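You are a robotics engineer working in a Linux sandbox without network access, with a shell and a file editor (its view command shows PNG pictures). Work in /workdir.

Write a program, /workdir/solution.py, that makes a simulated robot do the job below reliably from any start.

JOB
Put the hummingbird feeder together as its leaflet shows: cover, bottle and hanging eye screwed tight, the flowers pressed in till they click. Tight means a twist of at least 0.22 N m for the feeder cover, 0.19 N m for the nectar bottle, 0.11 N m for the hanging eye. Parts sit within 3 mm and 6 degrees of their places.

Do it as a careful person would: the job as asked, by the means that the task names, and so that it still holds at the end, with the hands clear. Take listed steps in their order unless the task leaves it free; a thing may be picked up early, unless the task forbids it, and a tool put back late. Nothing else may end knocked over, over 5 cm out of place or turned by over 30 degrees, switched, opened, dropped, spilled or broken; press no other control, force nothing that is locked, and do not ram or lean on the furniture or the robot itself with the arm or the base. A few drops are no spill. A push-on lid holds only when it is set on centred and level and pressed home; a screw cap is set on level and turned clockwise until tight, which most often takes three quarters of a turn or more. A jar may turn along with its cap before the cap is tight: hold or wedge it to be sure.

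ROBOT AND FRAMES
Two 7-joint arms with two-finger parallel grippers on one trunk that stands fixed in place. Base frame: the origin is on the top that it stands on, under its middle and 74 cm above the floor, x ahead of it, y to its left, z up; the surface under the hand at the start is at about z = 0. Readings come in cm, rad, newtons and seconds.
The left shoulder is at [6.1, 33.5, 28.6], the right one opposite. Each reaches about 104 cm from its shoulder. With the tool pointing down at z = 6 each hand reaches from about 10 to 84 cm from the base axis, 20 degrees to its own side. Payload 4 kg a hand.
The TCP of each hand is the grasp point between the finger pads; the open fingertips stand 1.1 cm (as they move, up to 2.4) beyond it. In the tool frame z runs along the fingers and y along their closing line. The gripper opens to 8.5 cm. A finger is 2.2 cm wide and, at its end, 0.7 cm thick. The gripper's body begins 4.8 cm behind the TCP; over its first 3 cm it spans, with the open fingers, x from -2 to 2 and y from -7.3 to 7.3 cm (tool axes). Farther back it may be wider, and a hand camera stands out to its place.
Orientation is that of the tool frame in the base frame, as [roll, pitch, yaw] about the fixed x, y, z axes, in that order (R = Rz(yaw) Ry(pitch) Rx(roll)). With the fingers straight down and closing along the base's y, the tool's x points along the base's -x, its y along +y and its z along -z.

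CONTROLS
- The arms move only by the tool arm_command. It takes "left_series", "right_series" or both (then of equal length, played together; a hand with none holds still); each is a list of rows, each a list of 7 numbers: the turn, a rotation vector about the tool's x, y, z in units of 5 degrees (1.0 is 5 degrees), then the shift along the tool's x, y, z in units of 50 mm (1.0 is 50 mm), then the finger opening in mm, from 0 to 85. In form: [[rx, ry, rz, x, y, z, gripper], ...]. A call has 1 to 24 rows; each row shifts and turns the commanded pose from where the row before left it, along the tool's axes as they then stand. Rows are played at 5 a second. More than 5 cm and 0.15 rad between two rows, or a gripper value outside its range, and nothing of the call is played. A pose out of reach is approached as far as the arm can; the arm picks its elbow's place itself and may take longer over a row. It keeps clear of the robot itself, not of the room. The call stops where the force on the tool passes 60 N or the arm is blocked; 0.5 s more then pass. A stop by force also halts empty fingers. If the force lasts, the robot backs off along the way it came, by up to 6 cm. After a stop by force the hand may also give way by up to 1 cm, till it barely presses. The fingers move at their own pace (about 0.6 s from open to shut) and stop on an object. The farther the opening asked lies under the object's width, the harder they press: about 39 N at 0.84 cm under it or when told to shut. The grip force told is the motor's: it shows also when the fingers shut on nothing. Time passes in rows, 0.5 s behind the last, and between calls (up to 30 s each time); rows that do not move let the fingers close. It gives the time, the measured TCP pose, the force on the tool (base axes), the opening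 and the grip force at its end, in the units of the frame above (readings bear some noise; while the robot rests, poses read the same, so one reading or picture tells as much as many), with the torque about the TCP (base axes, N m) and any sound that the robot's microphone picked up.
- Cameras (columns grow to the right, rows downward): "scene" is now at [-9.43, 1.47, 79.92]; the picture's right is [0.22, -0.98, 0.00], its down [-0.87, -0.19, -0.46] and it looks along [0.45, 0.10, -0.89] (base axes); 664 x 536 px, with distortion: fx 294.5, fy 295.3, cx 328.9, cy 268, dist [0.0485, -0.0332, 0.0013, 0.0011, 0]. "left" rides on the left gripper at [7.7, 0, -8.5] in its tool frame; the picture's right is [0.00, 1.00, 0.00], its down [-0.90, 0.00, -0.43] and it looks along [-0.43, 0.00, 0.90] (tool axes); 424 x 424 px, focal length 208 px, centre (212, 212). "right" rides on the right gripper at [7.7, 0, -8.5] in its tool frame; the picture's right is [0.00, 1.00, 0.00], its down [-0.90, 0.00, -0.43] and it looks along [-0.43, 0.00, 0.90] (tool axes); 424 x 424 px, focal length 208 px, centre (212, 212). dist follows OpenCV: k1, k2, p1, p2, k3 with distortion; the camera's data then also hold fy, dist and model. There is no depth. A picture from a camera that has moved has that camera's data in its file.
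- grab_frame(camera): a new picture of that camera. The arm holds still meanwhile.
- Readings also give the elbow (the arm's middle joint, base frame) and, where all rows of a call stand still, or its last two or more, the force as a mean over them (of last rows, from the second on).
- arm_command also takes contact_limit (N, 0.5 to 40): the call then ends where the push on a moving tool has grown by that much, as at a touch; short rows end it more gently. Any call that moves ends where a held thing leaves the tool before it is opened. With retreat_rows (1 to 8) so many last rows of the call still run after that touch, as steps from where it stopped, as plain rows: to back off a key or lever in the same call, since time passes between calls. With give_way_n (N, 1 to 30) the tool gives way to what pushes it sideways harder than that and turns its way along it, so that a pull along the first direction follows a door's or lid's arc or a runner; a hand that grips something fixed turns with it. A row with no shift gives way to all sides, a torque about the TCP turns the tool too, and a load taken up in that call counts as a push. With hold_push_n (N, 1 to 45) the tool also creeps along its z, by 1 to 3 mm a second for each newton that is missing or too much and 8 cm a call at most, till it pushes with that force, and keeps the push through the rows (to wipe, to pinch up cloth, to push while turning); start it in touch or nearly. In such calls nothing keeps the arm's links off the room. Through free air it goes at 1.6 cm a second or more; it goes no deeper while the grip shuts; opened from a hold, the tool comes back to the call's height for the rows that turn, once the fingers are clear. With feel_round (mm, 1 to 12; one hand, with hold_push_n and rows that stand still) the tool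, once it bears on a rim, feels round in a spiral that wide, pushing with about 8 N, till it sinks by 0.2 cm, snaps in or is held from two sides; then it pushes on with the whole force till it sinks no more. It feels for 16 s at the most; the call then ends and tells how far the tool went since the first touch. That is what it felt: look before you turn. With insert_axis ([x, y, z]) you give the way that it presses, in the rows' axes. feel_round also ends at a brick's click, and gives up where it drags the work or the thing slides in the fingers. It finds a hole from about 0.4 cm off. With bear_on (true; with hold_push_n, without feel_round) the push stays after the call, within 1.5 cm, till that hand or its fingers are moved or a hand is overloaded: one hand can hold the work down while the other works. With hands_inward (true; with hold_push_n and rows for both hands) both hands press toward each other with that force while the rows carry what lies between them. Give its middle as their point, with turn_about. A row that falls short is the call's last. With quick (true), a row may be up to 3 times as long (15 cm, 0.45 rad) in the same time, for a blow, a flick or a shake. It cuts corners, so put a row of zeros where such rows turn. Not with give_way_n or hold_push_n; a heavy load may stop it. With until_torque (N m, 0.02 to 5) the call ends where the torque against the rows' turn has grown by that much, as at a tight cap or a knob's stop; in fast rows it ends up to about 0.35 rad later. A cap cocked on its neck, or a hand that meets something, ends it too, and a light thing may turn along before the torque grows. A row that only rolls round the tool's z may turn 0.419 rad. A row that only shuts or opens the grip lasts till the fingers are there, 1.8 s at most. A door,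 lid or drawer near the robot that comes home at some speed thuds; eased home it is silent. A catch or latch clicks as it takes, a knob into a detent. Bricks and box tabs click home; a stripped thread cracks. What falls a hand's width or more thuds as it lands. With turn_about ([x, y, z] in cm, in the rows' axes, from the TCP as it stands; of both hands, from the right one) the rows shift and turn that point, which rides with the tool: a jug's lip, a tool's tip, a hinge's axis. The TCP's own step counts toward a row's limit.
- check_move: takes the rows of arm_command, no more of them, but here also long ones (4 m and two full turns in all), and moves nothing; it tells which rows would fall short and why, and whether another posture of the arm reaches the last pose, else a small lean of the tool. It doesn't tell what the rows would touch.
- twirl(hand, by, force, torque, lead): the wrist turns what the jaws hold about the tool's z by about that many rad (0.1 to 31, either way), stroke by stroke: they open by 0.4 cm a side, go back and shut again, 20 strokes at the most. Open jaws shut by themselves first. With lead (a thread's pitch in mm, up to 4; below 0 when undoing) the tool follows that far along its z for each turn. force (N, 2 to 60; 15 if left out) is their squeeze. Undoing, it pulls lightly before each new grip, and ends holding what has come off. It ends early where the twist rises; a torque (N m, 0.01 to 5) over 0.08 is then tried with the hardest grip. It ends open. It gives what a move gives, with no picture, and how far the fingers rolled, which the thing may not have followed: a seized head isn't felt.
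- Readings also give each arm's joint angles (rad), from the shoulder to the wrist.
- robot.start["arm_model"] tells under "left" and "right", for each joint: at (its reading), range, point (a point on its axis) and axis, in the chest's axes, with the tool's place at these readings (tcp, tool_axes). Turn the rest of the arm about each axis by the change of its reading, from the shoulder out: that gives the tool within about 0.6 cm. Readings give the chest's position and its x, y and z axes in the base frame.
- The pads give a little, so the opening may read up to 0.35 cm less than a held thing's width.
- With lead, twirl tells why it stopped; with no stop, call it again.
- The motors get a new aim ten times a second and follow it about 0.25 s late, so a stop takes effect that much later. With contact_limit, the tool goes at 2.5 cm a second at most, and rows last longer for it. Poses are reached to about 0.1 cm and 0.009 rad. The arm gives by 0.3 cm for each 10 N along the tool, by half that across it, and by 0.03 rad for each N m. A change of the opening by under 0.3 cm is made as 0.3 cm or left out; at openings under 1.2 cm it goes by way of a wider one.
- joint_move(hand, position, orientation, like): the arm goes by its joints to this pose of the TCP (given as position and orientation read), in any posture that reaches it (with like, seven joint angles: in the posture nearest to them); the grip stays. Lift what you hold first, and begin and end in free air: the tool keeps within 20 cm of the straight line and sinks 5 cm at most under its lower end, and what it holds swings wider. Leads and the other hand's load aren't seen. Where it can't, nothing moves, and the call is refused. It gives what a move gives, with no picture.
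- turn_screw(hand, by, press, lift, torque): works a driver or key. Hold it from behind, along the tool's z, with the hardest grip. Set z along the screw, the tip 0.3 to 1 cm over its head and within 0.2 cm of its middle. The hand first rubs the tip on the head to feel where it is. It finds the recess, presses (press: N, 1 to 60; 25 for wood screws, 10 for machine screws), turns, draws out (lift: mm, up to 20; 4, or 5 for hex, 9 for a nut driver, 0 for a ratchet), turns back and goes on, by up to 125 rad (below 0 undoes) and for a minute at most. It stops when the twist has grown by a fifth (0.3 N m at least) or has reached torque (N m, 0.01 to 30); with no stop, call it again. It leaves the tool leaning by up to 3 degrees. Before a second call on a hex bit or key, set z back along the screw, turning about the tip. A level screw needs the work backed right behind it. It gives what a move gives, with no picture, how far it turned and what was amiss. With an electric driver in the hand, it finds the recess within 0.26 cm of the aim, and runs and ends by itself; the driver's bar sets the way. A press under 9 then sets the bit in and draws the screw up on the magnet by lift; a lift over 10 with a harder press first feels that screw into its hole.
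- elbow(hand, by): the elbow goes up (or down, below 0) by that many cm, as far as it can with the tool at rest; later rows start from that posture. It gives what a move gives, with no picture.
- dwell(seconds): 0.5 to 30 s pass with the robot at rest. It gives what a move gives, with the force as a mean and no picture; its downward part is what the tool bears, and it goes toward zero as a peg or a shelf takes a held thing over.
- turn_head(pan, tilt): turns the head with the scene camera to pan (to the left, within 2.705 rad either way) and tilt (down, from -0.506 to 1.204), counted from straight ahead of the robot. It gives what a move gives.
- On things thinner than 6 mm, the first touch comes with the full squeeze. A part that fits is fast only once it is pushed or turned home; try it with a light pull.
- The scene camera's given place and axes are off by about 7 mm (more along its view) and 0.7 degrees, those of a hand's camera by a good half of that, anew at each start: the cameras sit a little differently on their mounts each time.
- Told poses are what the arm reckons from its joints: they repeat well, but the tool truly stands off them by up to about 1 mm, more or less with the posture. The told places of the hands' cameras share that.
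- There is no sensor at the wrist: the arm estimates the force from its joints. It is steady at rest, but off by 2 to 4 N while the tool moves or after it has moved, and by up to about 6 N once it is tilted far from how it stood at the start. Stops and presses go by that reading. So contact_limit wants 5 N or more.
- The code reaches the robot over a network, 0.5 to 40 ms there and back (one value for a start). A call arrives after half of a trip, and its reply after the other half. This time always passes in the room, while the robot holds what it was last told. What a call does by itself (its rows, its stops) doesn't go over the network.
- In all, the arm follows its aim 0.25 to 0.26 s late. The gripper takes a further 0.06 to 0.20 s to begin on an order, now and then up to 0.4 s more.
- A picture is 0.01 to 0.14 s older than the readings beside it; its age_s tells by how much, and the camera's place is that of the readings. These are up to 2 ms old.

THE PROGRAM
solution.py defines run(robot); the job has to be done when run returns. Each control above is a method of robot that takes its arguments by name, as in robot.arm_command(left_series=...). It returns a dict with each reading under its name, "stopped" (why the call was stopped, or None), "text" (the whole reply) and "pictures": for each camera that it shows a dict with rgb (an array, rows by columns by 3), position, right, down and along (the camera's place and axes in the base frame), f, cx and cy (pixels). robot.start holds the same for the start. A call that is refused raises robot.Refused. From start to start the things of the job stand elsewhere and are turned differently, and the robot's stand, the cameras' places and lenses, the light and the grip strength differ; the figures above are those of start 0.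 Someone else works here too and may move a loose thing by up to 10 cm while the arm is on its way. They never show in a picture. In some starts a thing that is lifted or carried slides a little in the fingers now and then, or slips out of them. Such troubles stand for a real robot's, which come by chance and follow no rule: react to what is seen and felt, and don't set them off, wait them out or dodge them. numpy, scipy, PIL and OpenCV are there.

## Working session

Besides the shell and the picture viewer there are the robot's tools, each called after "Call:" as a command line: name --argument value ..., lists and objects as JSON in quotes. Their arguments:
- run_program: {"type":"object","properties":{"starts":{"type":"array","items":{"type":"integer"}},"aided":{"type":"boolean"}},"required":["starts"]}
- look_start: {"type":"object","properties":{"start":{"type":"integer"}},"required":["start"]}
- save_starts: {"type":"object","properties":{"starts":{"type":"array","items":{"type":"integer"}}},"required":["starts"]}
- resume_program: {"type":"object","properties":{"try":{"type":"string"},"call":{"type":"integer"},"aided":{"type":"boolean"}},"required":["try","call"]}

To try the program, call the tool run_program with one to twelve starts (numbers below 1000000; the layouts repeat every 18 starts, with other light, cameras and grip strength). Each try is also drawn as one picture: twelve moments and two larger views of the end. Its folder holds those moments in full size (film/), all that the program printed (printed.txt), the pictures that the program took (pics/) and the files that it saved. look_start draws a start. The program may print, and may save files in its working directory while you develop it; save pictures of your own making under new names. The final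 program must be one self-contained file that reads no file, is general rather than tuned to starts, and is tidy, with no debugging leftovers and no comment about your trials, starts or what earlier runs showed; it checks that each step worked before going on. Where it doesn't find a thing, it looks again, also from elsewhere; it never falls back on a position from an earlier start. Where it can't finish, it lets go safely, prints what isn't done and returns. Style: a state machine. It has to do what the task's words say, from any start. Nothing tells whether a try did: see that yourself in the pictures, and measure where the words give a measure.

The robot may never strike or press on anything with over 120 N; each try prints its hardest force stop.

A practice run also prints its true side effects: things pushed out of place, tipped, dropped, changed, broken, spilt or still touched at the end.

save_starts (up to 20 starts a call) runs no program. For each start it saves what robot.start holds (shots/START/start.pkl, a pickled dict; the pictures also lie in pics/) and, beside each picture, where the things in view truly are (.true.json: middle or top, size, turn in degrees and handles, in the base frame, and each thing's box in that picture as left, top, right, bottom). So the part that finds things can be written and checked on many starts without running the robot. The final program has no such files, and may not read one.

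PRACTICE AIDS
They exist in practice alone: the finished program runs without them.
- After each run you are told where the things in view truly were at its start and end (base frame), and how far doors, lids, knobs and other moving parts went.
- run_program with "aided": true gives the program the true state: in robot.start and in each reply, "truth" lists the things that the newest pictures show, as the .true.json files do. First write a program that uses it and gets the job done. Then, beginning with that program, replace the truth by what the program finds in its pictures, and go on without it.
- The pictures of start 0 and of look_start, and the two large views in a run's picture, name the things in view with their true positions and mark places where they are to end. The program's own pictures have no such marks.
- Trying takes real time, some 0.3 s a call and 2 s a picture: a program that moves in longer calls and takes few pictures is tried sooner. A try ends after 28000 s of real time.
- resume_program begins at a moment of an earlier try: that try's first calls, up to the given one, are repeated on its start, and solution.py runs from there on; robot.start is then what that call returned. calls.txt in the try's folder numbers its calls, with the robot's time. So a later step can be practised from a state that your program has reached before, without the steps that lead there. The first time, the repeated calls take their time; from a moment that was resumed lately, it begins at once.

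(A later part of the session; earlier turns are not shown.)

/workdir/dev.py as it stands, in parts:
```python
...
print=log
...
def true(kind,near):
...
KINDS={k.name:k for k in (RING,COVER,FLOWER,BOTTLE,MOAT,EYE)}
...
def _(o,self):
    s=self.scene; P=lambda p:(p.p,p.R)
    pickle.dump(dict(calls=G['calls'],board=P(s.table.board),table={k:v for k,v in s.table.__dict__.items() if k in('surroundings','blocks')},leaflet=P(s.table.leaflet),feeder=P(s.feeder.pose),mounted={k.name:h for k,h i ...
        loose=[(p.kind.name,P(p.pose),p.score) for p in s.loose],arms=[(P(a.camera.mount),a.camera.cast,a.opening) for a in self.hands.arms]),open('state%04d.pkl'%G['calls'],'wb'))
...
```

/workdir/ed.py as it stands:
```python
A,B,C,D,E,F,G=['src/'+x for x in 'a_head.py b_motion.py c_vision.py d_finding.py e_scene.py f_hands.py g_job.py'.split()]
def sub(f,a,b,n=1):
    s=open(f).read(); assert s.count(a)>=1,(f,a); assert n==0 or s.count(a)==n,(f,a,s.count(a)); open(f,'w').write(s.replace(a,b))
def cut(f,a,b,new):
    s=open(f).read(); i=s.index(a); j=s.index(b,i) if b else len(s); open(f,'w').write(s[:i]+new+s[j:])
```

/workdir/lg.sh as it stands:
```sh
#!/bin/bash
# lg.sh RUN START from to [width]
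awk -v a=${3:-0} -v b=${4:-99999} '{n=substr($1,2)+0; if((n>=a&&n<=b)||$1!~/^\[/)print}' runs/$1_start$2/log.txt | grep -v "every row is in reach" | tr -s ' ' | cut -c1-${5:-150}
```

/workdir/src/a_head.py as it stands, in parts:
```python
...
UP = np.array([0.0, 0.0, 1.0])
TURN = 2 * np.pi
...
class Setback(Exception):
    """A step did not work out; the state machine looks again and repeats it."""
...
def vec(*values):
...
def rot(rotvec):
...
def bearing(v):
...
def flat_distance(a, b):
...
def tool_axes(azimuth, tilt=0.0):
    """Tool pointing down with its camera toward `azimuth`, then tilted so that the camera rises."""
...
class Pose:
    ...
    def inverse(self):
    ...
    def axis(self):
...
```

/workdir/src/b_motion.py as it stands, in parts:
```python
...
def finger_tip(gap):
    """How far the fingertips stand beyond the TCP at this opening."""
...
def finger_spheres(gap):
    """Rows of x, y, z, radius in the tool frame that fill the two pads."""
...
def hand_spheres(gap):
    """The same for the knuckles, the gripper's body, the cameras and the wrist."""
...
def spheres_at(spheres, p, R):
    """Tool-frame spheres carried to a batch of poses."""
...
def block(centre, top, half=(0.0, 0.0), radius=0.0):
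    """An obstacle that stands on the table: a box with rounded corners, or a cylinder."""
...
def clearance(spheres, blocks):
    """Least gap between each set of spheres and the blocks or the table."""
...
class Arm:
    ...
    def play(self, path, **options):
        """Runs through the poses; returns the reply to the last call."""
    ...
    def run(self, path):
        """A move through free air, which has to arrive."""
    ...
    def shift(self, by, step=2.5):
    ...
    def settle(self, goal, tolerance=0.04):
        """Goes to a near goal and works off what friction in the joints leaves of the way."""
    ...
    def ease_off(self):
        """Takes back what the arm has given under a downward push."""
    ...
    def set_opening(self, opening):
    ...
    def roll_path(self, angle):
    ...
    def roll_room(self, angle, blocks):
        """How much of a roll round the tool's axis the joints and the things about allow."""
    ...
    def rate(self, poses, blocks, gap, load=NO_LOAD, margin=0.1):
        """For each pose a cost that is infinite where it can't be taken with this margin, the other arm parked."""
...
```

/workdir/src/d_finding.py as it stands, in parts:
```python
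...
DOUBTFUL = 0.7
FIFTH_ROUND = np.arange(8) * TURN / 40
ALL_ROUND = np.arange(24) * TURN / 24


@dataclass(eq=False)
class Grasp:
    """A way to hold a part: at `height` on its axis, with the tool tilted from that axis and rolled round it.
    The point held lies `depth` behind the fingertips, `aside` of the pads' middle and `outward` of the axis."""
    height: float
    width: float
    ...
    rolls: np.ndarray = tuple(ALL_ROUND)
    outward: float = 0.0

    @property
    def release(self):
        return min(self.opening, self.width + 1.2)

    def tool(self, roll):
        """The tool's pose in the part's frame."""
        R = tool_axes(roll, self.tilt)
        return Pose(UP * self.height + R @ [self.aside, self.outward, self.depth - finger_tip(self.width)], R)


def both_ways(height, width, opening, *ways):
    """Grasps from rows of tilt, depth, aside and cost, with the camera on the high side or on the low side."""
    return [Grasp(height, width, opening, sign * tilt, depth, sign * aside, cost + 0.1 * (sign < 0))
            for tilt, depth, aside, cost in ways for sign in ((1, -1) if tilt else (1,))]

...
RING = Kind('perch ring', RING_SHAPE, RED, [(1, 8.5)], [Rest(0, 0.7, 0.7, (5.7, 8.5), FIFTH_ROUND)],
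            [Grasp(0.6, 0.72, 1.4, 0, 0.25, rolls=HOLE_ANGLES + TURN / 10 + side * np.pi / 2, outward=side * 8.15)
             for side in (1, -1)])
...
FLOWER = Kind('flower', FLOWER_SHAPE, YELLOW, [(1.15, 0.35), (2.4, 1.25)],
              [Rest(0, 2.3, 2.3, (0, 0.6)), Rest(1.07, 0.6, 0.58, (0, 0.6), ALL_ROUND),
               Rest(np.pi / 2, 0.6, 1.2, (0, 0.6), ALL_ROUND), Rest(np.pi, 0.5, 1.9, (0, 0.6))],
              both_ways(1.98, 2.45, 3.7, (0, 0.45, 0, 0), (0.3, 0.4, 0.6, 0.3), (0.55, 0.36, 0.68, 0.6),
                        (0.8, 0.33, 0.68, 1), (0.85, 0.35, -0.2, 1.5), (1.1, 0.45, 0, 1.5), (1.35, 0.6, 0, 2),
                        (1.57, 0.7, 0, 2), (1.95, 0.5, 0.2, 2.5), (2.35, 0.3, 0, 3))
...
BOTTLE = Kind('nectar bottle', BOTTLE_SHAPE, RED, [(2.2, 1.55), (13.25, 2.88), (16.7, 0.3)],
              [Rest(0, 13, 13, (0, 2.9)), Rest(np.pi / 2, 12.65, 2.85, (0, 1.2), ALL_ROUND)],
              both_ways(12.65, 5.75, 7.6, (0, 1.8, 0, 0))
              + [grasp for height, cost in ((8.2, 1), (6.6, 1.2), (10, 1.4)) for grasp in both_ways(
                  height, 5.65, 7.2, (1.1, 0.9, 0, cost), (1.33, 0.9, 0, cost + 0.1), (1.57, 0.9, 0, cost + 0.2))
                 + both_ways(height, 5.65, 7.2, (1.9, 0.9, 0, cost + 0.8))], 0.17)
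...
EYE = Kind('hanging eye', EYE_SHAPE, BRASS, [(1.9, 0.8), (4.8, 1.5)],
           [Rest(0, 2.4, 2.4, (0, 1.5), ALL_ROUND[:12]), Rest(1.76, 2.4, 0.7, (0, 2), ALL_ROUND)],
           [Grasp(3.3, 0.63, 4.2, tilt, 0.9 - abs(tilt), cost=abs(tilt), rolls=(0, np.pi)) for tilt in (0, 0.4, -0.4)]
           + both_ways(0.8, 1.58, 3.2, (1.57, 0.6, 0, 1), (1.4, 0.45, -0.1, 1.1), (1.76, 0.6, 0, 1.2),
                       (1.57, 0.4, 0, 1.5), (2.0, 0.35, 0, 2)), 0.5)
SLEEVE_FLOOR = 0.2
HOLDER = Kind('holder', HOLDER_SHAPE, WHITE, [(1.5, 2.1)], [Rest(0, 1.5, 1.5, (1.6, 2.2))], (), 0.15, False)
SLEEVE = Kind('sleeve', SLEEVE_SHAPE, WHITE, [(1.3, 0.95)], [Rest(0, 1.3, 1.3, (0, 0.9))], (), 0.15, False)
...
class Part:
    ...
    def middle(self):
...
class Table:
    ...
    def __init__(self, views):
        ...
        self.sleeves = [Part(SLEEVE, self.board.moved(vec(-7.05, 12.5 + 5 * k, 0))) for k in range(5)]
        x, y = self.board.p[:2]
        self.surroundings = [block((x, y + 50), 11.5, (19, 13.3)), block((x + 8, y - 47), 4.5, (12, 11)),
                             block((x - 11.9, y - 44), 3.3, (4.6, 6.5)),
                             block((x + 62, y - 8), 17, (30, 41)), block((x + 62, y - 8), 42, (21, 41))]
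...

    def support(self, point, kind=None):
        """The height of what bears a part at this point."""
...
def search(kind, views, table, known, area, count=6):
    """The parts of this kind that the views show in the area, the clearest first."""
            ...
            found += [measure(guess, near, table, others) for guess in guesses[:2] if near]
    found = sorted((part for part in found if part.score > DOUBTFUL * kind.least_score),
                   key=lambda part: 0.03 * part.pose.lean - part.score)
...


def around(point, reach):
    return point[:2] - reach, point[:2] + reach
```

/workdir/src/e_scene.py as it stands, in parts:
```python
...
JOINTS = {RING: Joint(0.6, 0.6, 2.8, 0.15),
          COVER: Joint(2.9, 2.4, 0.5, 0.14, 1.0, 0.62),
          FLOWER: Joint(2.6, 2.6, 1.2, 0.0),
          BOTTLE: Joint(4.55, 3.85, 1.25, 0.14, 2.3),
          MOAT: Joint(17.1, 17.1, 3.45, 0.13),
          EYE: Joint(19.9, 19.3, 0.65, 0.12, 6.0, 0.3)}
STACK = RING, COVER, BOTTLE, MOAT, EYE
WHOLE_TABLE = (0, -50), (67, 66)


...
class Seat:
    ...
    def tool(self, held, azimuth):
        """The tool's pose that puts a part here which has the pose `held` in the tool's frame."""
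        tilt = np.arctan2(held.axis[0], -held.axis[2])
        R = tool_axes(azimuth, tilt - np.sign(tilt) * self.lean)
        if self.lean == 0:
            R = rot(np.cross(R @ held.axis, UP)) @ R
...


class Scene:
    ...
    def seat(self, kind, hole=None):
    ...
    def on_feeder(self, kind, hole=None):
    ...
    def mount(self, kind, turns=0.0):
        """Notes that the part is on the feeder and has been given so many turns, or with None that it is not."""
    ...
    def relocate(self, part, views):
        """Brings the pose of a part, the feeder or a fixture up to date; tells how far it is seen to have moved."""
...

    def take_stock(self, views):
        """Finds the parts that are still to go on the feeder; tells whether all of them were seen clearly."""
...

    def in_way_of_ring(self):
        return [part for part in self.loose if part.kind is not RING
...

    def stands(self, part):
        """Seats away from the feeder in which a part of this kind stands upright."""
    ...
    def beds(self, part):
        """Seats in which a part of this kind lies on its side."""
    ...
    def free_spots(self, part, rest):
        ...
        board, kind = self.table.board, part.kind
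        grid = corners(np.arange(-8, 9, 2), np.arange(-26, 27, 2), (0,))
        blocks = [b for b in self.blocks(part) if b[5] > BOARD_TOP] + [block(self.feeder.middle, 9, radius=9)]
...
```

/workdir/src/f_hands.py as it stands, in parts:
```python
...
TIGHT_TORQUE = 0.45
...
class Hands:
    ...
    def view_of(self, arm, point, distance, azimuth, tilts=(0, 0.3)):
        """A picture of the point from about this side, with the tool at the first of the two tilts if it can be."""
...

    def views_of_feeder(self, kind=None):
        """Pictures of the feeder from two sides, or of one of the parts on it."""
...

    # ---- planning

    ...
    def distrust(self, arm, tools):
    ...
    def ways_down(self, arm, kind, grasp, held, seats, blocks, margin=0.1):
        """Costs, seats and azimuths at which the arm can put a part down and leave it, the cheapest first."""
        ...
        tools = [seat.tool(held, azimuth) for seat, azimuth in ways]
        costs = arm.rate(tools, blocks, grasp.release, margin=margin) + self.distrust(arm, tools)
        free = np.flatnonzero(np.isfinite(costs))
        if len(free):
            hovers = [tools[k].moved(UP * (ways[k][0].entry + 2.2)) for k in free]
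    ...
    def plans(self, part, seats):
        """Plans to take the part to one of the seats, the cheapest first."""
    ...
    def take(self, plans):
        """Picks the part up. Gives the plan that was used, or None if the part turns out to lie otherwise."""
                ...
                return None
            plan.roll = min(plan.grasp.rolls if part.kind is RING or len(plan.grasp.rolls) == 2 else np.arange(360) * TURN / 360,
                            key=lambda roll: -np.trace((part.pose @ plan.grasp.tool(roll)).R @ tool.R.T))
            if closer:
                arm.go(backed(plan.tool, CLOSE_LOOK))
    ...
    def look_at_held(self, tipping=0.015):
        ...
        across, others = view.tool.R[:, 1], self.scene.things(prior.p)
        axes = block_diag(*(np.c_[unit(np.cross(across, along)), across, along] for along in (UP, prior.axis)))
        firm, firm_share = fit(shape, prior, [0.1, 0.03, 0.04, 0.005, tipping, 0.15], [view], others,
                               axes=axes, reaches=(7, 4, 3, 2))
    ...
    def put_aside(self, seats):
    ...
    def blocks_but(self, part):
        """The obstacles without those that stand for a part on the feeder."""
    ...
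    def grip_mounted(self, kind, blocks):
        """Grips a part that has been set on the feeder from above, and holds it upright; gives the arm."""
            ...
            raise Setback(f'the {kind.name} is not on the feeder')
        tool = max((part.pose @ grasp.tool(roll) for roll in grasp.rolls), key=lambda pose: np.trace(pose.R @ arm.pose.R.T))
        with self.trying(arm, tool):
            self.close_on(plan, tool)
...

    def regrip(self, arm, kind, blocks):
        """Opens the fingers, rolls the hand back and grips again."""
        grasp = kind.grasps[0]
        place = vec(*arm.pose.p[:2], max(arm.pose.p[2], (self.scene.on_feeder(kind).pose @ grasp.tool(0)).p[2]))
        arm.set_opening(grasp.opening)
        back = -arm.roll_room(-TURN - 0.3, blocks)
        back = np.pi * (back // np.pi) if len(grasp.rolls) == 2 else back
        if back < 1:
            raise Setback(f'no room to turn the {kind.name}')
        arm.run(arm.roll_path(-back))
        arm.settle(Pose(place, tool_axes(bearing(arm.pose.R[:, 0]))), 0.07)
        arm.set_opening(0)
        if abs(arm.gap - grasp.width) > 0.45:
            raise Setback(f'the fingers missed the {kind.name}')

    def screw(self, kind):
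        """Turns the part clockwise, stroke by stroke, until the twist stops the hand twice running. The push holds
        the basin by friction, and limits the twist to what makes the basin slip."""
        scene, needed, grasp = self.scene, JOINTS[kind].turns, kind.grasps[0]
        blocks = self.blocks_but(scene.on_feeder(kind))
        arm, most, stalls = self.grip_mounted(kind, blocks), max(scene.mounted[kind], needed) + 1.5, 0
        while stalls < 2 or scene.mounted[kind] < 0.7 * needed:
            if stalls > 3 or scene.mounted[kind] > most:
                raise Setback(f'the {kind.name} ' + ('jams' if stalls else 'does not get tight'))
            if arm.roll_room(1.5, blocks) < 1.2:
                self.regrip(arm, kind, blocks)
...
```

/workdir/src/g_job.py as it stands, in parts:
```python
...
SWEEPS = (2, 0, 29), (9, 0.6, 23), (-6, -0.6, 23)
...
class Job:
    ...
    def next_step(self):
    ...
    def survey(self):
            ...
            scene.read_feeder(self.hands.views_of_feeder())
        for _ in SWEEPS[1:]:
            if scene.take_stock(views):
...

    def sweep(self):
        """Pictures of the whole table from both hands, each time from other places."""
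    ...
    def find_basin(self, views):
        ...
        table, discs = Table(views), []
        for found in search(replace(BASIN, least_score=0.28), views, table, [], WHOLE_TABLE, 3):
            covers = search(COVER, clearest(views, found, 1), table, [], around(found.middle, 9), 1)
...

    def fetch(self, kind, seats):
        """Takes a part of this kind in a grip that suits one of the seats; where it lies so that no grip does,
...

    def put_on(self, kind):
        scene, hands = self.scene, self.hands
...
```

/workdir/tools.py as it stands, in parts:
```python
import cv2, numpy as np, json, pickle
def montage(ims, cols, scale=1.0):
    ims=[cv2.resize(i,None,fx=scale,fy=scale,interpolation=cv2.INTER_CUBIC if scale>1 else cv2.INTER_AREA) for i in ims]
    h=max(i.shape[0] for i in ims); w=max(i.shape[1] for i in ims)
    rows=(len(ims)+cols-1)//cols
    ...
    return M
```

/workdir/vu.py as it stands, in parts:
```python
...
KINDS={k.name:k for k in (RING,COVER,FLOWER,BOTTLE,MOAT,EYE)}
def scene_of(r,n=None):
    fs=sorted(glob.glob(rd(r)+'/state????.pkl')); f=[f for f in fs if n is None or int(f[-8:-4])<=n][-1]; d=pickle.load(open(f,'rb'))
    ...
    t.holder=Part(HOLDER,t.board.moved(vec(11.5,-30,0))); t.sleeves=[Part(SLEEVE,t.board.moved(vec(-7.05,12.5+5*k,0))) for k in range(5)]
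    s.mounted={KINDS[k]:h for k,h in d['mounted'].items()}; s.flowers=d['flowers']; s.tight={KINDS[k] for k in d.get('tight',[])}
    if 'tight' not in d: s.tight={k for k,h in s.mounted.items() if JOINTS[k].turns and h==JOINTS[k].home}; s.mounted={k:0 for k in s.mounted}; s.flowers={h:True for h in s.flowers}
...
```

View /workdir/tmp/a.png

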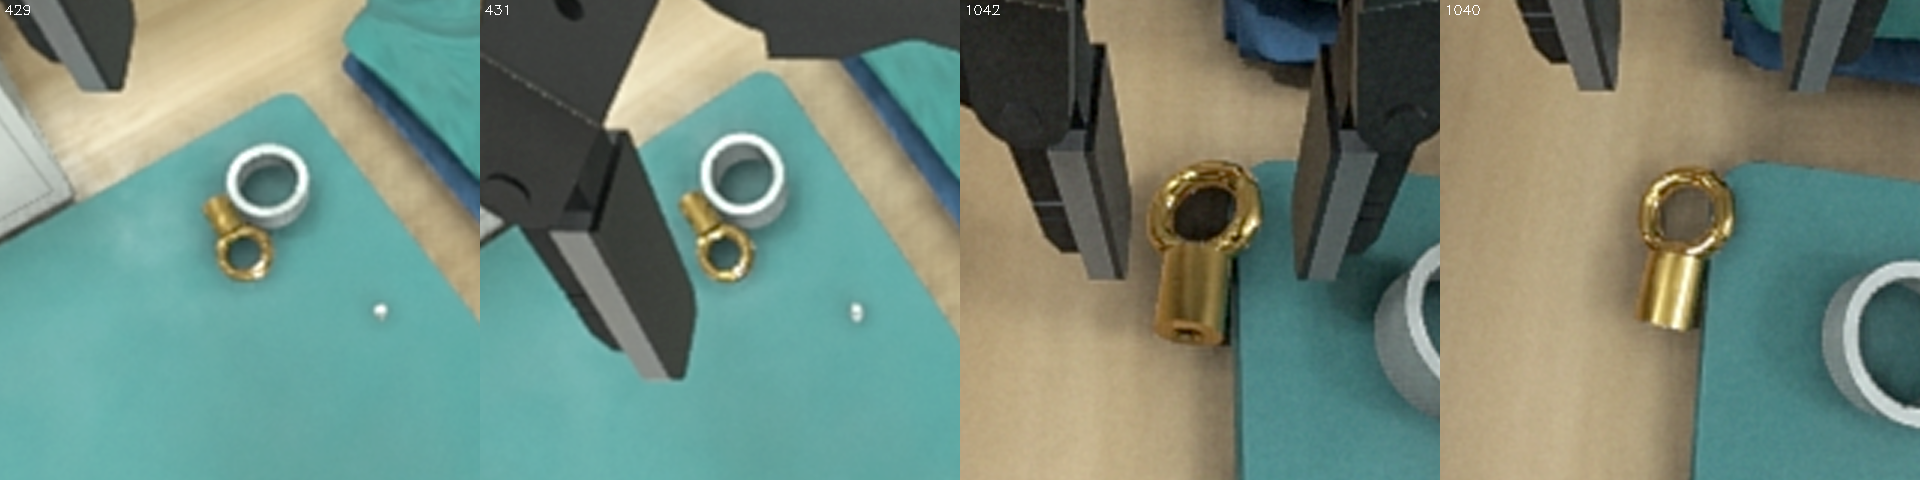

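```bash
cd /workdir; python3 - <<'E'
import json,glob
for s in range(18):
    T={}
    for f in glob.glob(f'shots/{s}/pics/*.true.json'):
        x=json.load(open(f)); x=x if isinstance(x,list) else x.get('things',x)
        for t in x: T[t['name'],tuple(t['centre'])]=t
    b=[t for t in T.values() if 'board' in t['name']][0]['centre']
    print(s,' '.join('%s(%.1f,%.1f,%.1f|%s)'%(t['name'].split()[-1][:3],t['centre'][0]-b[0],t['centre'][1]-b[1],t['centre'][2],t.get('tilt')) for t in sorted(T.values(),key=lambda t:t['name'].split()[-1]) if any(w in t['name'] for w in ('flower','cover','bottle','moat','eye'))))
E
```

```text
0 bot(11.5,-30.0,9.3|0) cov(-19.0,-28.0,2.4|6) eye(-2.0,-18.1,1.6|101) flo(-13.7,12.2,2.1|0) flo(-17.5,5.5,1.2|0) flo(-10.1,-13.5,2.1|0) flo(-13.2,17.8,2.1|0) moa(11.4,-22.5,2.0|0)
1 bot(22.5,-26.5,2.8|90) cov(-12.6,-18.2,2.6|0) eye(10.8,-22.9,1.6|101) flo(-8.0,29.4,2.1|0) flo(-12.9,26.8,2.1|0) flo(-19.2,14.4,1.2|0) flo(-13.6,18.4,2.1|0) flo(-10.3,34.3,2.1|0) moa(0.0,-9.2,2.0|0)
2 bot(14.6,-22.6,3.7|90) cov(-14.7,-25.0,2.6|0) eye(4.7,-32.3,1.6|101) flo(-11.9,22.8,2.1|0) flo(-6.0,30.7,2.1|0) flo(-18.5,-7.0,1.2|0) flo(-17.7,25.7,1.2|0) flo(-13.8,0.7,2.1|0) moa(-1.6,-12.2,2.0|0)
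3 bot(10.6,-25.3,3.8|90) cov(-15.0,-21.4,2.6|0) eye(2.8,-28.6,1.6|96) flo(-13.5,33.6,2.1|0) flo(-12.6,12.8,2.1|0) flo(-18.8,17.2,1.2|0) flo(-18.6,4.8,1.2|0) flo(-7.2,-10.7,2.1|0) moa(3.0,-23.2,2.0|0)
4 bot(11.5,-30.0,9.3|0) cov(-15.3,-27.5,2.6|0) eye(11.7,-22.2,1.6|101) flo(-16.1,17.3,2.1|0) flo(-10.3,-6.3,2.1|0) flo(-8.6,30.7,2.1|0) flo(-10.3,15.8,2.1|0) flo(-16.4,32.3,2.1|0) moa(3.0,-23.2,2.0|0)
5 bot(11.5,-30.0,9.3|0) cov(-8.9,-20.0,2.6|0) eye(17.8,-24.7,1.1|82) flo(-14.7,27.9,2.1|0) flo(-15.6,16.6,2.1|0) flo(-13.8,6.3,2.1|0) flo(-4.7,-8.2,2.1|0) flo(-17.5,22.9,1.2|0) moa(3.0,-23.2,2.0|0)
6 bot(11.5,-30.0,9.3|0) cov(-15.4,-15.7,2.6|0) eye(9.8,-24.9,1.6|101) flo(-12.7,26.1,2.1|0) flo(-15.9,31.4,2.1|0) flo(-17.6,24.5,1.2|0) flo(-17.6,5.7,1.2|0) flo(-13.0,14.5,2.1|0) moa(-0.3,-23.5,2.0|0)
7 bot(18.1,-28.3,3.5|99) cov(-11.1,-17.8,2.6|0) eye(9.1,-25.7,1.6|101) flo(-8.1,19.3,2.1|0) flo(-11.8,24.2,2.1|0) flo(-18.5,6.5,1.2|0) flo(-13.2,12.0,2.1|0) flo(-13.2,29.9,2.1|0) moa(2.5,-24.8,2.0|0)
8 bot(11.5,-30.0,9.3|0) cov(-13.4,-19.5,2.6|0) eye(10.9,-22.0,1.6|101) flo(-14.3,12.7,2.1|0) flo(-9.2,27.4,2.1|0) flo(-18.1,25.8,1.2|91) flo(-11.3,33.0,2.1|0) flo(-18.8,4.2,1.2|0) moa(-1.7,-15.6,2.0|0)
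9 bot(11.5,-30.0,9.3|0) cov(-9.9,-22.9,2.6|0) eye(10.3,-24.0,1.6|101) flo(-17.4,20.4,1.2|0) flo(-12.9,31.0,2.1|0) flo(-15.6,6.4,2.1|0) flo(-4.7,-8.5,2.1|0) flo(-16.7,12.9,2.1|0) moa(3.0,-23.2,2.0|0)
10 bot(16.7,-28.6,3.8|90) cov(-16.7,-28.0,2.6|0) eye(9.8,-27.0,1.6|101) flo(-11.2,26.5,2.1|0) flo(-14.2,11.4,2.1|0) flo(-14.3,16.2,2.1|0) flo(-14.9,30.7,2.1|0) flo(-15.4,0.8,2.1|0) moa(-2.4,-14.4,2.0|0)
11 bot(15.4,-24.8,3.7|91) cov(-8.4,-22.6,2.6|0) eye(17.9,-32.3,0.9|88) flo(-16.5,3.1,2.1|0) flo(-15.2,26.5,2.1|0) flo(-15.4,-10.9,2.1|0) flo(-18.7,19.8,1.2|90) flo(-12.0,33.3,2.1|0) moa(3.0,-23.2,2.0|0)
12 bot(11.5,-30.0,9.3|0) cov(-13.4,-14.5,2.6|0) eye(11.5,-23.5,1.6|101) flo(-16.7,31.1,2.1|0) flo(-14.1,26.5,2.1|0) flo(-18.8,18.6,1.2|0) flo(-12.8,20.1,2.1|0) flo(-16.4,11.3,2.1|0) moa(0.3,-26.7,2.0|0)
13 bot(11.5,-30.0,9.3|0) cov(-9.3,-19.1,2.6|0) eye(4.2,-28.9,1.6|99) flo(-12.6,15.3,2.1|0) flo(-12.9,24.5,2.1|0) flo(-5.0,18.7,2.1|0) flo(-8.1,14.5,2.1|0) flo(-18.0,6.8,1.2|0) moa(3.0,-23.2,2.0|0)
14 bot(11.5,-30.0,9.3|0) cov(-14.9,-12.5,2.6|0) eye(-2.8,-20.2,1.6|101) flo(-12.9,14.1,2.1|0) flo(-15.2,29.0,2.1|0) flo(-11.9,21.0,2.1|0) flo(-18.1,-2.3,1.2|0) flo(-16.2,18.7,2.1|0) moa(0.6,-27.0,2.0|0)
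15 bot(11.5,-30.0,9.3|0) cov(-14.3,-17.5,2.6|0) eye(2.5,-31.0,3.3|0) flo(-14.3,21.4,2.1|0) flo(-17.4,10.4,1.2|0) flo(-8.3,20.8,2.1|0) flo(-12.3,16.6,2.1|0) moa(-1.7,-12.5,2.0|0)
16 bot(11.5,-30.0,9.3|0) cov(-9.8,-15.5,2.6|0) eye(-0.4,-30.2,1.6|101) flo(-13.3,33.7,2.1|0) flo(-17.4,27.0,1.2|0) flo(-14.4,19.7,2.1|0) flo(-18.6,5.3,1.2|0) flo(-15.7,-2.0,2.1|0) moa(3.0,-23.2,2.0|0)
17 bot(19.0,-26.6,3.3|95) cov(-17.3,-28.4,2.6|8) eye(2.5,-31.0,3.3|0) flo(-14.8,17.9,2.1|0) flo(-5.0,30.7,2.1|0) flo(-15.0,10.3,2.1|0) moa(-3.1,-13.9,2.0|0)
```

```bash
cd /workdir; cat > e.py <<'E'
from ed import *
sub(D,'''    """A way to hold a part: at `height` on its axis, with the tool tilted from that axis and rolled round it.
    The point held lies `depth` behind the fingertips, `aside` of the pads' middle and `outward` of the axis."""
''','''    """A way to hold a part: at `height` on its axis, with the tool tilted from that axis, rolled round it and
    spun round its own. The point held lies `depth` behind the fingertips, `aside` of the pads' middle and
    `outward` of the axis."""
''')
sub(D,"""    outward: float = 0.0

""","""    outward: float = 0.0
    spin: float = 0.0

""")
sub(D,"R = tool_axes(roll, self.tilt)\n","R = tool_axes(roll, self.tilt) @ rot(UP * self.spin)\n")
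sub(D,"""                       (1.57, 0.4, 0, 1.5), (2.0, 0.35, 0, 2)), 0.5)""","""                       (1.57, 0.4, 0, 1.5), (2.0, 0.35, 0, 2))
           + [Grasp(2.33, 4.62, 5.8, tilt, 0.58, aside, 3 + abs(aside), FINELY_ROUND[::5], spin=spin)
              for tilt, aside, spin in product((1.5, 1.76), (0, 0.65, -0.65), (np.pi / 2, -np.pi / 2))], 0.5)""")
sub(D,"ALL_ROUND = np.arange(24) * TURN / 24\n","ALL_ROUND = np.arange(24) * TURN / 24\nFINELY_ROUND = np.arange(360) * TURN / 360\n")
sub(E,"""        tilt = np.arctan2(held.axis[0], -held.axis[2])
        R = tool_axes(azimuth, tilt - np.sign(tilt) * self.lean)
""","""        spin = rot(UP * np.pi / 2 * (abs(held.axis[1]) > 0.7))
        tilt = np.arctan2(spin[0] @ held.axis, -held.axis[2])
        R = tool_axes(azimuth, tilt - np.sign(tilt) * self.lean) @ spin
""")
sub(F,"""            plan.roll = min(plan.grasp.rolls if part.kind is RING or len(plan.grasp.rolls) == 2 else np.arange(360) * TURN / 360,
                            key=lambda roll: -np.trace((part.pose @ plan.grasp.tool(roll)).R @ tool.R.T))
""","""            plan.roll = plan.grasp.nearest_roll(part.pose, tool)
""")
sub(F,"""        tool = max((part.pose @ grasp.tool(roll) for roll in grasp.rolls), key=lambda pose: np.trace(pose.R @ arm.pose.R.T))
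""","""        tool = part.pose @ grasp.tool(grasp.nearest_roll(part.pose, arm.pose))
""")
sub(D,"""self.depth - finger_tip(self.width)], R)
""","""self.depth - finger_tip(self.width)], R)

    def nearest_roll(self, pose, tool):
        \"\"\"The roll at which a part with this pose is gripped with the least turn of the tool.\"\"\"
        rolls = self.rolls if len(self.rolls) < len(ALL_ROUND) else FINELY_ROUND
        return max(rolls, key=lambda roll: np.trace(pose.R @ self.tool(roll).R @ tool.R.T))
""")
sub(F,"""for along in (UP, prior.axis)))""","""
                            for along in (UP, UP if grasp.spin else prior.axis)))""")
sub(F,"across, along] \n","across, along]\n")
sub(F,"""        costs = arm.rate(tools, blocks, grasp.release, margin=margin) + self.distrust(arm, tools)
""","""        costs = arm.rate(tools, blocks, grasp.release, margin=margin) + self.distrust(arm, tools)
        costs += [1.5 * (tool @ held).axis[0] for tool in tools]  # a lying part is taken best with its top to the robot
""")
sub(E,"np.arange(-8, 9, 2), np.arange(-26, 27, 2)","np.arange(-8, 7, 2), np.arange(-26, 27, 2)")
cut(F,"    def regrip(self","    def screw(",'''    def regrip(self, arm, kind, blocks):
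        """Opens the fingers, rolls the hand back and grips again; where there is no room for that, it comes anew.
        Gives the arm that holds the part then."""
        grasp = kind.grasps[0]
        place = vec(*arm.pose.p[:2], max(arm.pose.p[2], (self.scene.on_feeder(kind).pose @ grasp.tool(0)).p[2]))
        arm.set_opening(grasp.opening)
        back = -arm.roll_room(-TURN - 0.3, blocks)
        back = np.pi * (back // np.pi) if len(grasp.rolls) == 2 else back
        if back < 1:
            self.failures.append((arm, arm.pose))
            self.leave_mounted(arm, kind)
            return self.grip_mounted(kind, blocks)
        arm.run(arm.roll_path(-back))
        arm.settle(Pose(place, tool_axes(bearing(arm.pose.R[:, 0]))), 0.07)
        arm.set_opening(0)
        if abs(arm.gap - grasp.width) > 0.45:
            raise Setback(f'the fingers missed the {kind.name}')
        return arm

    def leave_mounted(self, arm, kind):
        grasp = kind.grasps[0]
        arm.set_opening(grasp.opening)
        arm.shift(UP * (kind.length - grasp.height + grasp.depth + 2))

''')
cut(F,"        scene, needed, grasp = self.scene, JOINTS[kind].turns, kind.grasps[0]",None,'''        scene, needed = self.scene, JOINTS[kind].turns
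        blocks = self.blocks_but(scene.on_feeder(kind))
        arm, most, stalls = self.grip_mounted(kind, blocks), max(scene.mounted[kind], needed) + 1.5, 0
        while stalls < 2 or scene.mounted[kind] < 0.7 * needed:
            if stalls > 3 or scene.mounted[kind] > most:
                raise Setback(f'the {kind.name} ' + ('jams' if stalls else 'does not get tight'))
            for _ in range(5):
                stroke = arm.roll_room(TURN + 0.3, blocks) - 0.3
                if stroke > 0.85:
                    break
                arm = self.regrip(arm, kind, blocks)
            else:
                raise Setback(f'no room to turn the {kind.name}')
            before = bearing(arm.pose.R[:, 0])
            push = np.interp(scene.mounted[kind] + stroke / TURN - needed, (-0.5, 0, 1), (8, 11, 17))
            reply = arm.play([arm.pose] * 2 + arm.roll_path(stroke), hold_push_n=push, until_torque=TIGHT_TORQUE)
            gained = (before - bearing(arm.pose.R[:, 0]) + 0.1) % TURN - 0.1 if reply['stopped'] else stroke
            stalls = (stalls + 1 if gained < 0.9 else 1) if reply['stopped'] else 0
            scene.mount(kind, scene.mounted[kind] + gained / TURN)
            arm.ease_off()
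        self.leave_mounted(arm, kind)


''')
E
python3 e.py; cat > u10.py <<'E'
from vu import *
for r,n,st,pose in (('028_start10',451,10,None),('028_start11',1037,11,1)):
    s=scene_of(r,n); h=hands_of(s,st); e=s.loose[0]
    if pose: s.relocate(e,lvs(r,1040,1040)); s.relocate(e,lvs(r,1040,1042))
    print(e.middle,e.pose.R)
    for nm,se in (('feeder',[s.seat(EYE)]),('stands',s.stands(e)),('beds',s.beds(e))):
        t=time.time(); pl=h.plans(e,se); print(nm,len(se),[(p.arm.side,p.grasp.tilt,p.grasp.aside,round(p.grasp.spin,1),round(p.cost,2),p.tool.axis) for p in pl[:3]],time.time()-t)
    if pl:
        p=pl[0]; held=p.grasp.tool(p.roll).inverse(); c,seat,az=h.ways_down(p.arm,EYE,p.grasp,held,se,s.blocks(e))[0]; T=seat.tool(held,az); print(T.p,T.axis,(T@held).R,(T@held).place(UP*2.4))
E
python3 u10.py; ./lg.sh 028 11 300 400 | grep -v noway | grep -E "stock|setback|step"
```

```text
[45.73 -5.87  1.61] [[-0.04 -0.19 -0.98]
 [-1.    0.01  0.03]
 [ 0.    0.98 -0.19]]
feeder 1 [] 1.889634609222412
stands 2 [] 1.9148833751678467
beds 2 [('right', 1.76, 0, 1.6, np.float64(2.84), array([ 0.  ,  0.08, -1.  ])), ('left', 1.76, 0, 1.6, np.float64(2.94), array([ 0.  ,  0.17, -0.99])), ('left', 1.76, 0, 1.6, np.float64(2.95), array([ 0.  ,  0.08, -1.  ]))] 0.8772330284118652
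[38.05  3.11  3.46] [ 0.  0. -1.] [[-0.02 -0.19 -0.98]
 [-1.    0.09  0.  ]
 [ 0.09  0.98 -0.19]] [37.98  3.11  1.85]
[ 48.72 -26.3    0.82] [[ 0.82  0.57 -0.08]
 [-0.08 -0.03 -1.  ]
 [-0.57  0.82  0.02]]
feeder 1 [] 0.6830582618713379
stands 2 [] 0.6064226627349854
beds 2 [] 0.6191627979278564
[303 534s] step: press the flowers in
[309 554s] setback: the flower is not where it was
[309 554s] step: recover
[311 558s] step: look the table over
[339 619s] stock bottle [ 46.35 -18.83 3.53] lean 91 ERR [ 0.05 -0.03 -0.17] t91 0.51
[339 619s] stock moat [ 33.93 -17.21 1.98] lean 0 ERR [ 0.03 -0.01 -0.02] t0 0.87
[339 619s] stock eye [ 48.93 -25.98 0.51] lean 103 ERR [ 0.13 0.32 -0.39] t88 0.56
[357 678s] stock moat [ 33.91 -17.21 2. ] lean 0 ERR [ 0.01 -0.01 0. ] t0 0.90
[357 678s] stock eye [ 48.62 -25.98 0.84] lean 98 ERR [-0.18 0.32 -0.06] t88 0.62
[357 678s] stock flower [12.25 25.81 1.2 ] lean 90 ERR [ 0.05 0.01 -0. ] t90 0.70
[378 738s] stock moat [ 33.9 -17.19 1.99] lean 0 ERR [ 0. 0.01 -0.01] t0 0.90
[378 738s] stock eye [ 48.65 -25.94 0.78] lean 98 ERR [-0.15 0.36 -0.12] t88 0.62
[378 738s] stock flower [12.2 25.84 1.18] lean 90 ERR [-0. 0.04 -0.02] t90 0.68
[378 738s] step: press the flowers in
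```

```bash
cd /workdir; cat > e.py <<'E'
from ed import *
sub(D,"block((x + 8, y - 47), 4.5, (12, 11))","block((x + 8, y - 47.3), 3.6, (11.5, 9.2))")
sub(D,"""        x, y = self.board.p[:2]
""","""        x, y = self.board.p[:2]
        self.area = (0, y - 46), (x + 32, y + 46)
""")
cut(D,"    found = sorted((part for part in found if part.score > DOUBTFUL","def around(",'''    return distinct([part for part in found if part.score > DOUBTFUL * kind.least_score])


def distinct(finds):
    """The finds, the clearest first, without those that lie where a clearer one does."""
    finds = sorted(finds, key=lambda part: 0.03 * part.pose.lean - part.score)
    return [part for k, part in enumerate(finds)
            if all(flat_distance(part.middle, better.middle) > 1.5 * part.kind.radius for better in finds[:k])]


''')
sub(E,"WHOLE_TABLE = (0, -50), (67, 66)\n","")
cut(E,"    def take_stock(","    def in_way_of_ring",'''    def missing(self, kind):
        """How many parts of this kind are still to go on the feeder and have not been seen clearly."""
        wanted = 5 - len(self.flowers) if kind is FLOWER else int(kind not in self.mounted)
        return wanted - sum(part.kind is kind and part.score > kind.least_score for part in self.loose)

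    def take_stock(self, views):
        """Looks for the missing parts; tells whether all have been seen clearly by now."""
        for kind in filter(self.missing, (*STACK, FLOWER)):
            doubtful = [part for part in self.loose if part.kind is kind and part.score <= kind.least_score]
            known, count = [part for part in self.loose if part not in doubtful], self.missing(kind)
            found = search(kind, views, self.table, [self.feeder, *known], self.table.area, 5 + 2 * count)
            self.loose = known + distinct(found + doubtful)[:count]
        return not any(map(self.missing, (*STACK, FLOWER)))

''')
sub(G,"views, table, [], WHOLE_TABLE, 3)","views, table, [], table.area, 3)")
cut(G,"        for _ in SWEEPS[1:]:","    def sweep(",'''        scene.loose = []
        for _ in SWEEPS[1:]:
            if scene.take_stock(views):
                return self.next_step()
            views = self.sweep()
        scene.take_stock(views)
        return self.next_step()

''')
sub('dev.py',"if k in('surroundings','blocks')","if k in('surroundings','blocks','area')")
cut(G,"    def fetch(self","    def put_on(",'''    def pick_up(self, parts, seats=()):
        """Takes one of the parts, in a grip that suits one of the seats or else a place where it can stand or lie.
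        Gives the plan, or None if it has only been found that the part lies otherwise than was thought."""
        scene, hands = self.scene, self.hands
        choices = (hands.plans(part, places(part)) for places in (lambda _: seats, scene.stands, scene.beds)
                   for part in parts)
        plans = next(filter(None, choices), None)
        if plans:
            return hands.take(plans)
        if scene.relocate(parts[0], hands.views_round(parts[0].middle)) < 0.1:
            raise Setback(f'no arm gets to the {parts[0].kind.name}')

    def fetch(self, kind, seats):
        """Takes a part of this kind in a grip that suits one of the seats; where it lies so that no grip does,
        it is first stood up or laid down elsewhere."""
        for _ in range(7):
            parts = sorted((part for part in self.scene.loose if part.kind is kind), key=lambda part: part.middle[0])
            if not parts:
                raise Setback(f'no {kind.name} is in sight')
            plan = self.pick_up(parts, seats)
            if plan and plan.seats is seats:
                return
            if plan:
                self.hands.put_aside(plan.seats)
        raise Setback(f'the {kind.name} does not come into a useful grip')

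    def put_ring(self):
        """Clears what lies where the ring is to go, then puts the ring over the basin."""
        for _ in range(7):
            parts = self.scene.in_way_of_ring()
            if not parts:
                return self.put_on(RING)
            plan = self.pick_up(parts)
            if plan:
                self.hands.put_aside(plan.seats)
        raise Setback('the place for the perch ring does not get clear')

''')
cut(F,"    def views_of_feeder(","    # ---- planning",'''    def views_round(self, point, tilts=(0, 0.3)):
        """Pictures of the point from two sides, by the working hand as far as it gets there."""
        views = []
        for arm in sorted(self.arms, key=lambda arm: arm.is_parked):
            first = bearing(arm.pose.R[:, 0])
            for turn in (0, 2.2)[len(views):]:
                views += self.view_of(arm, point, 11, first + turn, tilts)
        return views

    def views_of_feeder(self, kind=None):
        """Pictures of the feeder, or of one of the parts on it."""
        scene = self.scene
        top = scene.on_feeder(kind).middle if kind else scene.feeder.pose.place(UP * max(scene.feeder.kind.length, 9))
        return self.views_round(top, (-0.45, -0.3) if BOTTLE in scene.mounted else (0, 0.3))

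''')
sub('vu.py',"    s.mounted={KINDS[k]:h for k,h in d['mounted'].items()}; s.flowers=d['flowers']; s.tight={KINDS[k] for k in d.get","""    x,y=t.board.p[:2]; t.area=(0,y-46),(x+32,y+46)
    exec(SUR,dict(globals(),self=t,x=x,y=y))
    s.mounted={KINDS[k]:h for k,h in d['mounted'].items()}; s.flowers=d['flowers']; s.tight={KINDS[k] for k in d.get""")
sub('vu.py',"def scene_of(","""import textwrap
_s=open('src/d_finding.py').read(); SUR=textwrap.dedent(_s[_s.index('        self.surroundings = '):_s.index('    def support(')])
def scene_of(""")
E
python3 e.py; python3 u10.py 2>&1 | grep -v "^ \["; cat > u25.py <<'E'
from vu import *
r='028_start11'; s=scene_of(r,303); s.flowers={k:True for k in range(4)}; s.loose=[]
print(nums(r,311,378))
for a,b in ((311,333),(340,357),(358,378)):
    vs=lvs(r,a,b)[:8]; t=time.time(); ok=s.take_stock(vs); print(len(vs),ok,[(p.kind.name,p.middle,round(p.score,2)) for p in s.loose],time.time()-t)
E
python3 u25.py
```

```text
[45.73 -5.87  1.61] [[-0.04 -0.19 -0.98]
feeder 1 [] 1.962648868560791
stands 2 [] 1.9464035034179688
beds 2 [('right', 1.76, 0, 1.6, np.float64(2.84), array([ 0.  ,  0.08, -1.  ])), ('left', 1.76, 0, 1.6, np.float64(2.94), array([ 0.  ,  0.17, -0.99])), ('left', 1.76, 0, 1.6, np.float64(2.95), array([ 0.  ,  0.08, -1.  ]))] 0.8579733371734619
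[38.05  3.11  3.46] [ 0.  0. -1.] [[-0.02 -0.19 -0.98]
[ 48.72 -26.3    0.82] [[ 0.82  0.57 -0.08]
feeder 1 [] 0.7653160095214844
stands 2 [] 0.7856473922729492
beds 2 [] 0.8270254135131836
[313, 315, 319, 321, 328, 330, 332, 334, 336, 339, 342, 344, 347, 353, 355, 357, 360, 362, 366, 372, 374, 376, 378]
7 False [('nectar bottle', array([ 46.29, -18.81,   3.63]), np.float64(0.55)), ('ant moat', array([ 33.94, -17.13,   1.99]), np.float64(0.84)), ('hanging eye', array([ 48.89, -25.98,   0.59]), np.float64(0.61))] 7.814893484115601
6 True [('nectar bottle', array([ 46.29, -18.81,   3.63]), np.float64(0.55)), ('ant moat', array([ 33.94, -17.13,   1.99]), np.float64(0.84)), ('hanging eye', array([ 48.89, -25.98,   0.59]), np.float64(0.61)), ('flower', array([12.26, 25.82,  1.2 ]), np.float64(0.71))] 1.9347872734069824
7 True [('nectar bottle', array([ 46.29, -18.81,   3.63]), np.float64(0.55)), ('ant moat', array([ 33.94, -17.13,   1.99]), np.float64(0.84)), ('hanging eye', array([ 48.89, -25.98,   0.59]), np.float64(0.61)), ('flower', array([12.26, 25.82,  1.2 ]), np.float64(0.71))] 0.0001232624053955078
```

```bash
cd /workdir; cat > u26.py <<'E'
from vu import *
r='028_start11'; s=scene_of(r,1037); h=hands_of(s,11); e=s.loose[0]; s.relocate(e,lvs(r,1040,1040)); s.relocate(e,lvs(r,1040,1042))
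B=s.blocks(e); print(s.table.board.p)
for g in EYE.grasps:
    if not g.spin: continue
    T=min((e.pose@g.tool(x) for x in g.rolls),key=lambda T:T.axis[2])
    sp=spheres_at(np.vstack([finger_spheres(g.opening),hand_spheres(g.opening)]),T.p[None],T.R[None])
    c=[(clearance(sp,[b])[0],b) for b in B]; c.sort(key=lambda x:x[0])
    print(g.tilt,g.aside,round(g.spin,1),T.axis,'table %.2f'%(sp[0,:,2]-sp[0,:,3]).min(),[(round(a,2),np.array(b)) for a,b in c[:2]],[a.rate([T],B,g.opening)[0] for a in h.arms])
E
python3 u26.py
```

```text
[31.   6.   0.9]
1.5 0 1.6 [ 0.01  0.05 -1.  ] table 0.29 [(np.float64(-0.31), array([31. ,  6. , 17. , 35. ,  0. ,  0.9])), (np.float64(0.29), array([31. , 56. , 19. , 13.3,  0. , 11.5]))] [np.float64(inf), np.float64(inf)]
1.5 0 -1.6 [ 0.01  0.05 -1.  ] table 0.29 [(np.float64(-0.31), array([31. ,  6. , 17. , 35. ,  0. ,  0.9])), (np.float64(0.29), array([31. , 56. , 19. , 13.3,  0. , 11.5]))] [np.float64(inf), np.float64(inf)]
1.5 0.65 1.6 [ 0.01  0.05 -1.  ] table 0.28 [(np.float64(-0.58), array([31. ,  6. , 17. , 35. ,  0. ,  0.9])), (np.float64(0.28), array([31. , 56. , 19. , 13.3,  0. , 11.5]))] [np.float64(inf), np.float64(inf)]
1.5 0.65 -1.6 [ 0.01  0.05 -1.  ] table 0.29 [(np.float64(0.08), array([31. ,  6. , 17. , 35. ,  0. ,  0.9])), (np.float64(0.29), array([31. , 56. , 19. , 13.3,  0. , 11.5]))] [np.float64(inf), np.float64(inf)]
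1.5 -0.65 1.6 [ 0.01  0.05 -1.  ] table 0.29 [(np.float64(0.08), array([31. ,  6. , 17. , 35. ,  0. ,  0.9])), (np.float64(0.29), array([31. , 56. , 19. , 13.3,  0. , 11.5]))] [np.float64(inf), np.float64(inf)]
1.5 -0.65 -1.6 [ 0.01  0.05 -1.  ] table 0.28 [(np.float64(-0.58), array([31. ,  6. , 17. , 35. ,  0. ,  0.9])), (np.float64(0.28), array([31. , 56. , 19. , 13.3,  0. , 11.5]))] [np.float64(inf), np.float64(inf)]
1.76 0 1.6 [-0.01 -0.21 -0.98] table -0.30 [(np.float64(-1.2), array([31. ,  6. , 17. , 35. ,  0. ,  0.9])), (np.float64(-0.3), array([31. , 56. , 19. , 13.3,  0. , 11.5]))] [np.float64(inf), np.float64(inf)]
1.76 0 -1.6 [-0.01 -0.21 -0.98] table -0.30 [(np.float64(-1.2), array([31. ,  6. , 17. , 35. ,  0. ,  0.9])), (np.float64(-0.3), array([31. , 56. , 19. , 13.3,  0. , 11.5]))] [np.float64(inf), np.float64(inf)]
1.76 0.65 1.6 [-0.01 -0.21 -0.98] table -0.30 [(np.float64(-1.2), array([31. ,  6. , 17. , 35. ,  0. ,  0.9])), (np.float64(-0.3), array([31. , 56. , 19. , 13.3,  0. , 11.5]))] [np.float64(inf), np.float64(inf)]
1.76 0.65 -1.6 [-0.01 -0.21 -0.98] table -0.29 [(np.float64(-0.29), array([31. , 56. , 19. , 13.3,  0. , 11.5])), (np.float64(-0.29), array([ 39. , -41.3,  11.5,   9.2,   0. ,   3.6]))] [np.float64(inf), np.float64(inf)]
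1.76 -0.65 1.6 [-0.01 -0.21 -0.98] table -0.29 [(np.float64(-0.29), array([31. , 56. , 19. , 13.3,  0. , 11.5])), (np.float64(-0.29), array([ 39. , -41.3,  11.5,   9.2,   0. ,   3.6]))] [np.float64(inf), np.float64(inf)]
1.76 -0.65 -1.6 [-0.01 -0.21 -0.98] table -0.30 [(np.float64(-1.2), array([31. ,  6. , 17. , 35. ,  0. ,  0.9])), (np.float64(-0.3), array([31. , 56. , 19. , 13.3,  0. , 11.5]))] [np.float64(inf), np.float64(inf)]
```

```bash
cd /workdir; cat > e.py <<'E'
from ed import *
sub(D,"(0, 0.65, -0.65), (np.pi / 2, -np.pi / 2))","(0, 0.4, -0.4, 0.8, -0.8), (1.57, -1.57))")
sub(D,"3 + abs(aside), FINELY","3 + abs(aside) / 2, FINELY")
E
python3 e.py; python3 u10.py 2>&1 | grep -v "^ \[" | cut -c1-250; python3 build.py dev 4; python3 -m pyflakes solution.py 2>/dev/null | head
```

```text
[45.73 -5.87  1.61] [[-0.04 -0.19 -0.98]
feeder 1 [] 2.391982078552246
stands 2 [] 2.6613528728485107
beds 2 [('right', 1.76, 0, 1.6, np.float64(2.84), array([ 0.  ,  0.08, -1.  ])), ('left', 1.76, 0, 1.6, np.float64(2.94), array([ 0.  ,  0.17, -0.99])), ('left', 1.76, 0, 1.6, np.float64(2.94), array([ 0.  ,  0.08, -1.  ]))] 0.8385322093963623
[38.05  3.11  3.46] [-0.  0. -1.] [[-0.02 -0.19 -0.98]
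[ 48.72 -26.3    0.82] [[ 0.82  0.57 -0.08]
feeder 1 [] 1.0955054759979248
stands 2 [] 1.074498176574707
beds 2 [] 1.0678105354309082
```

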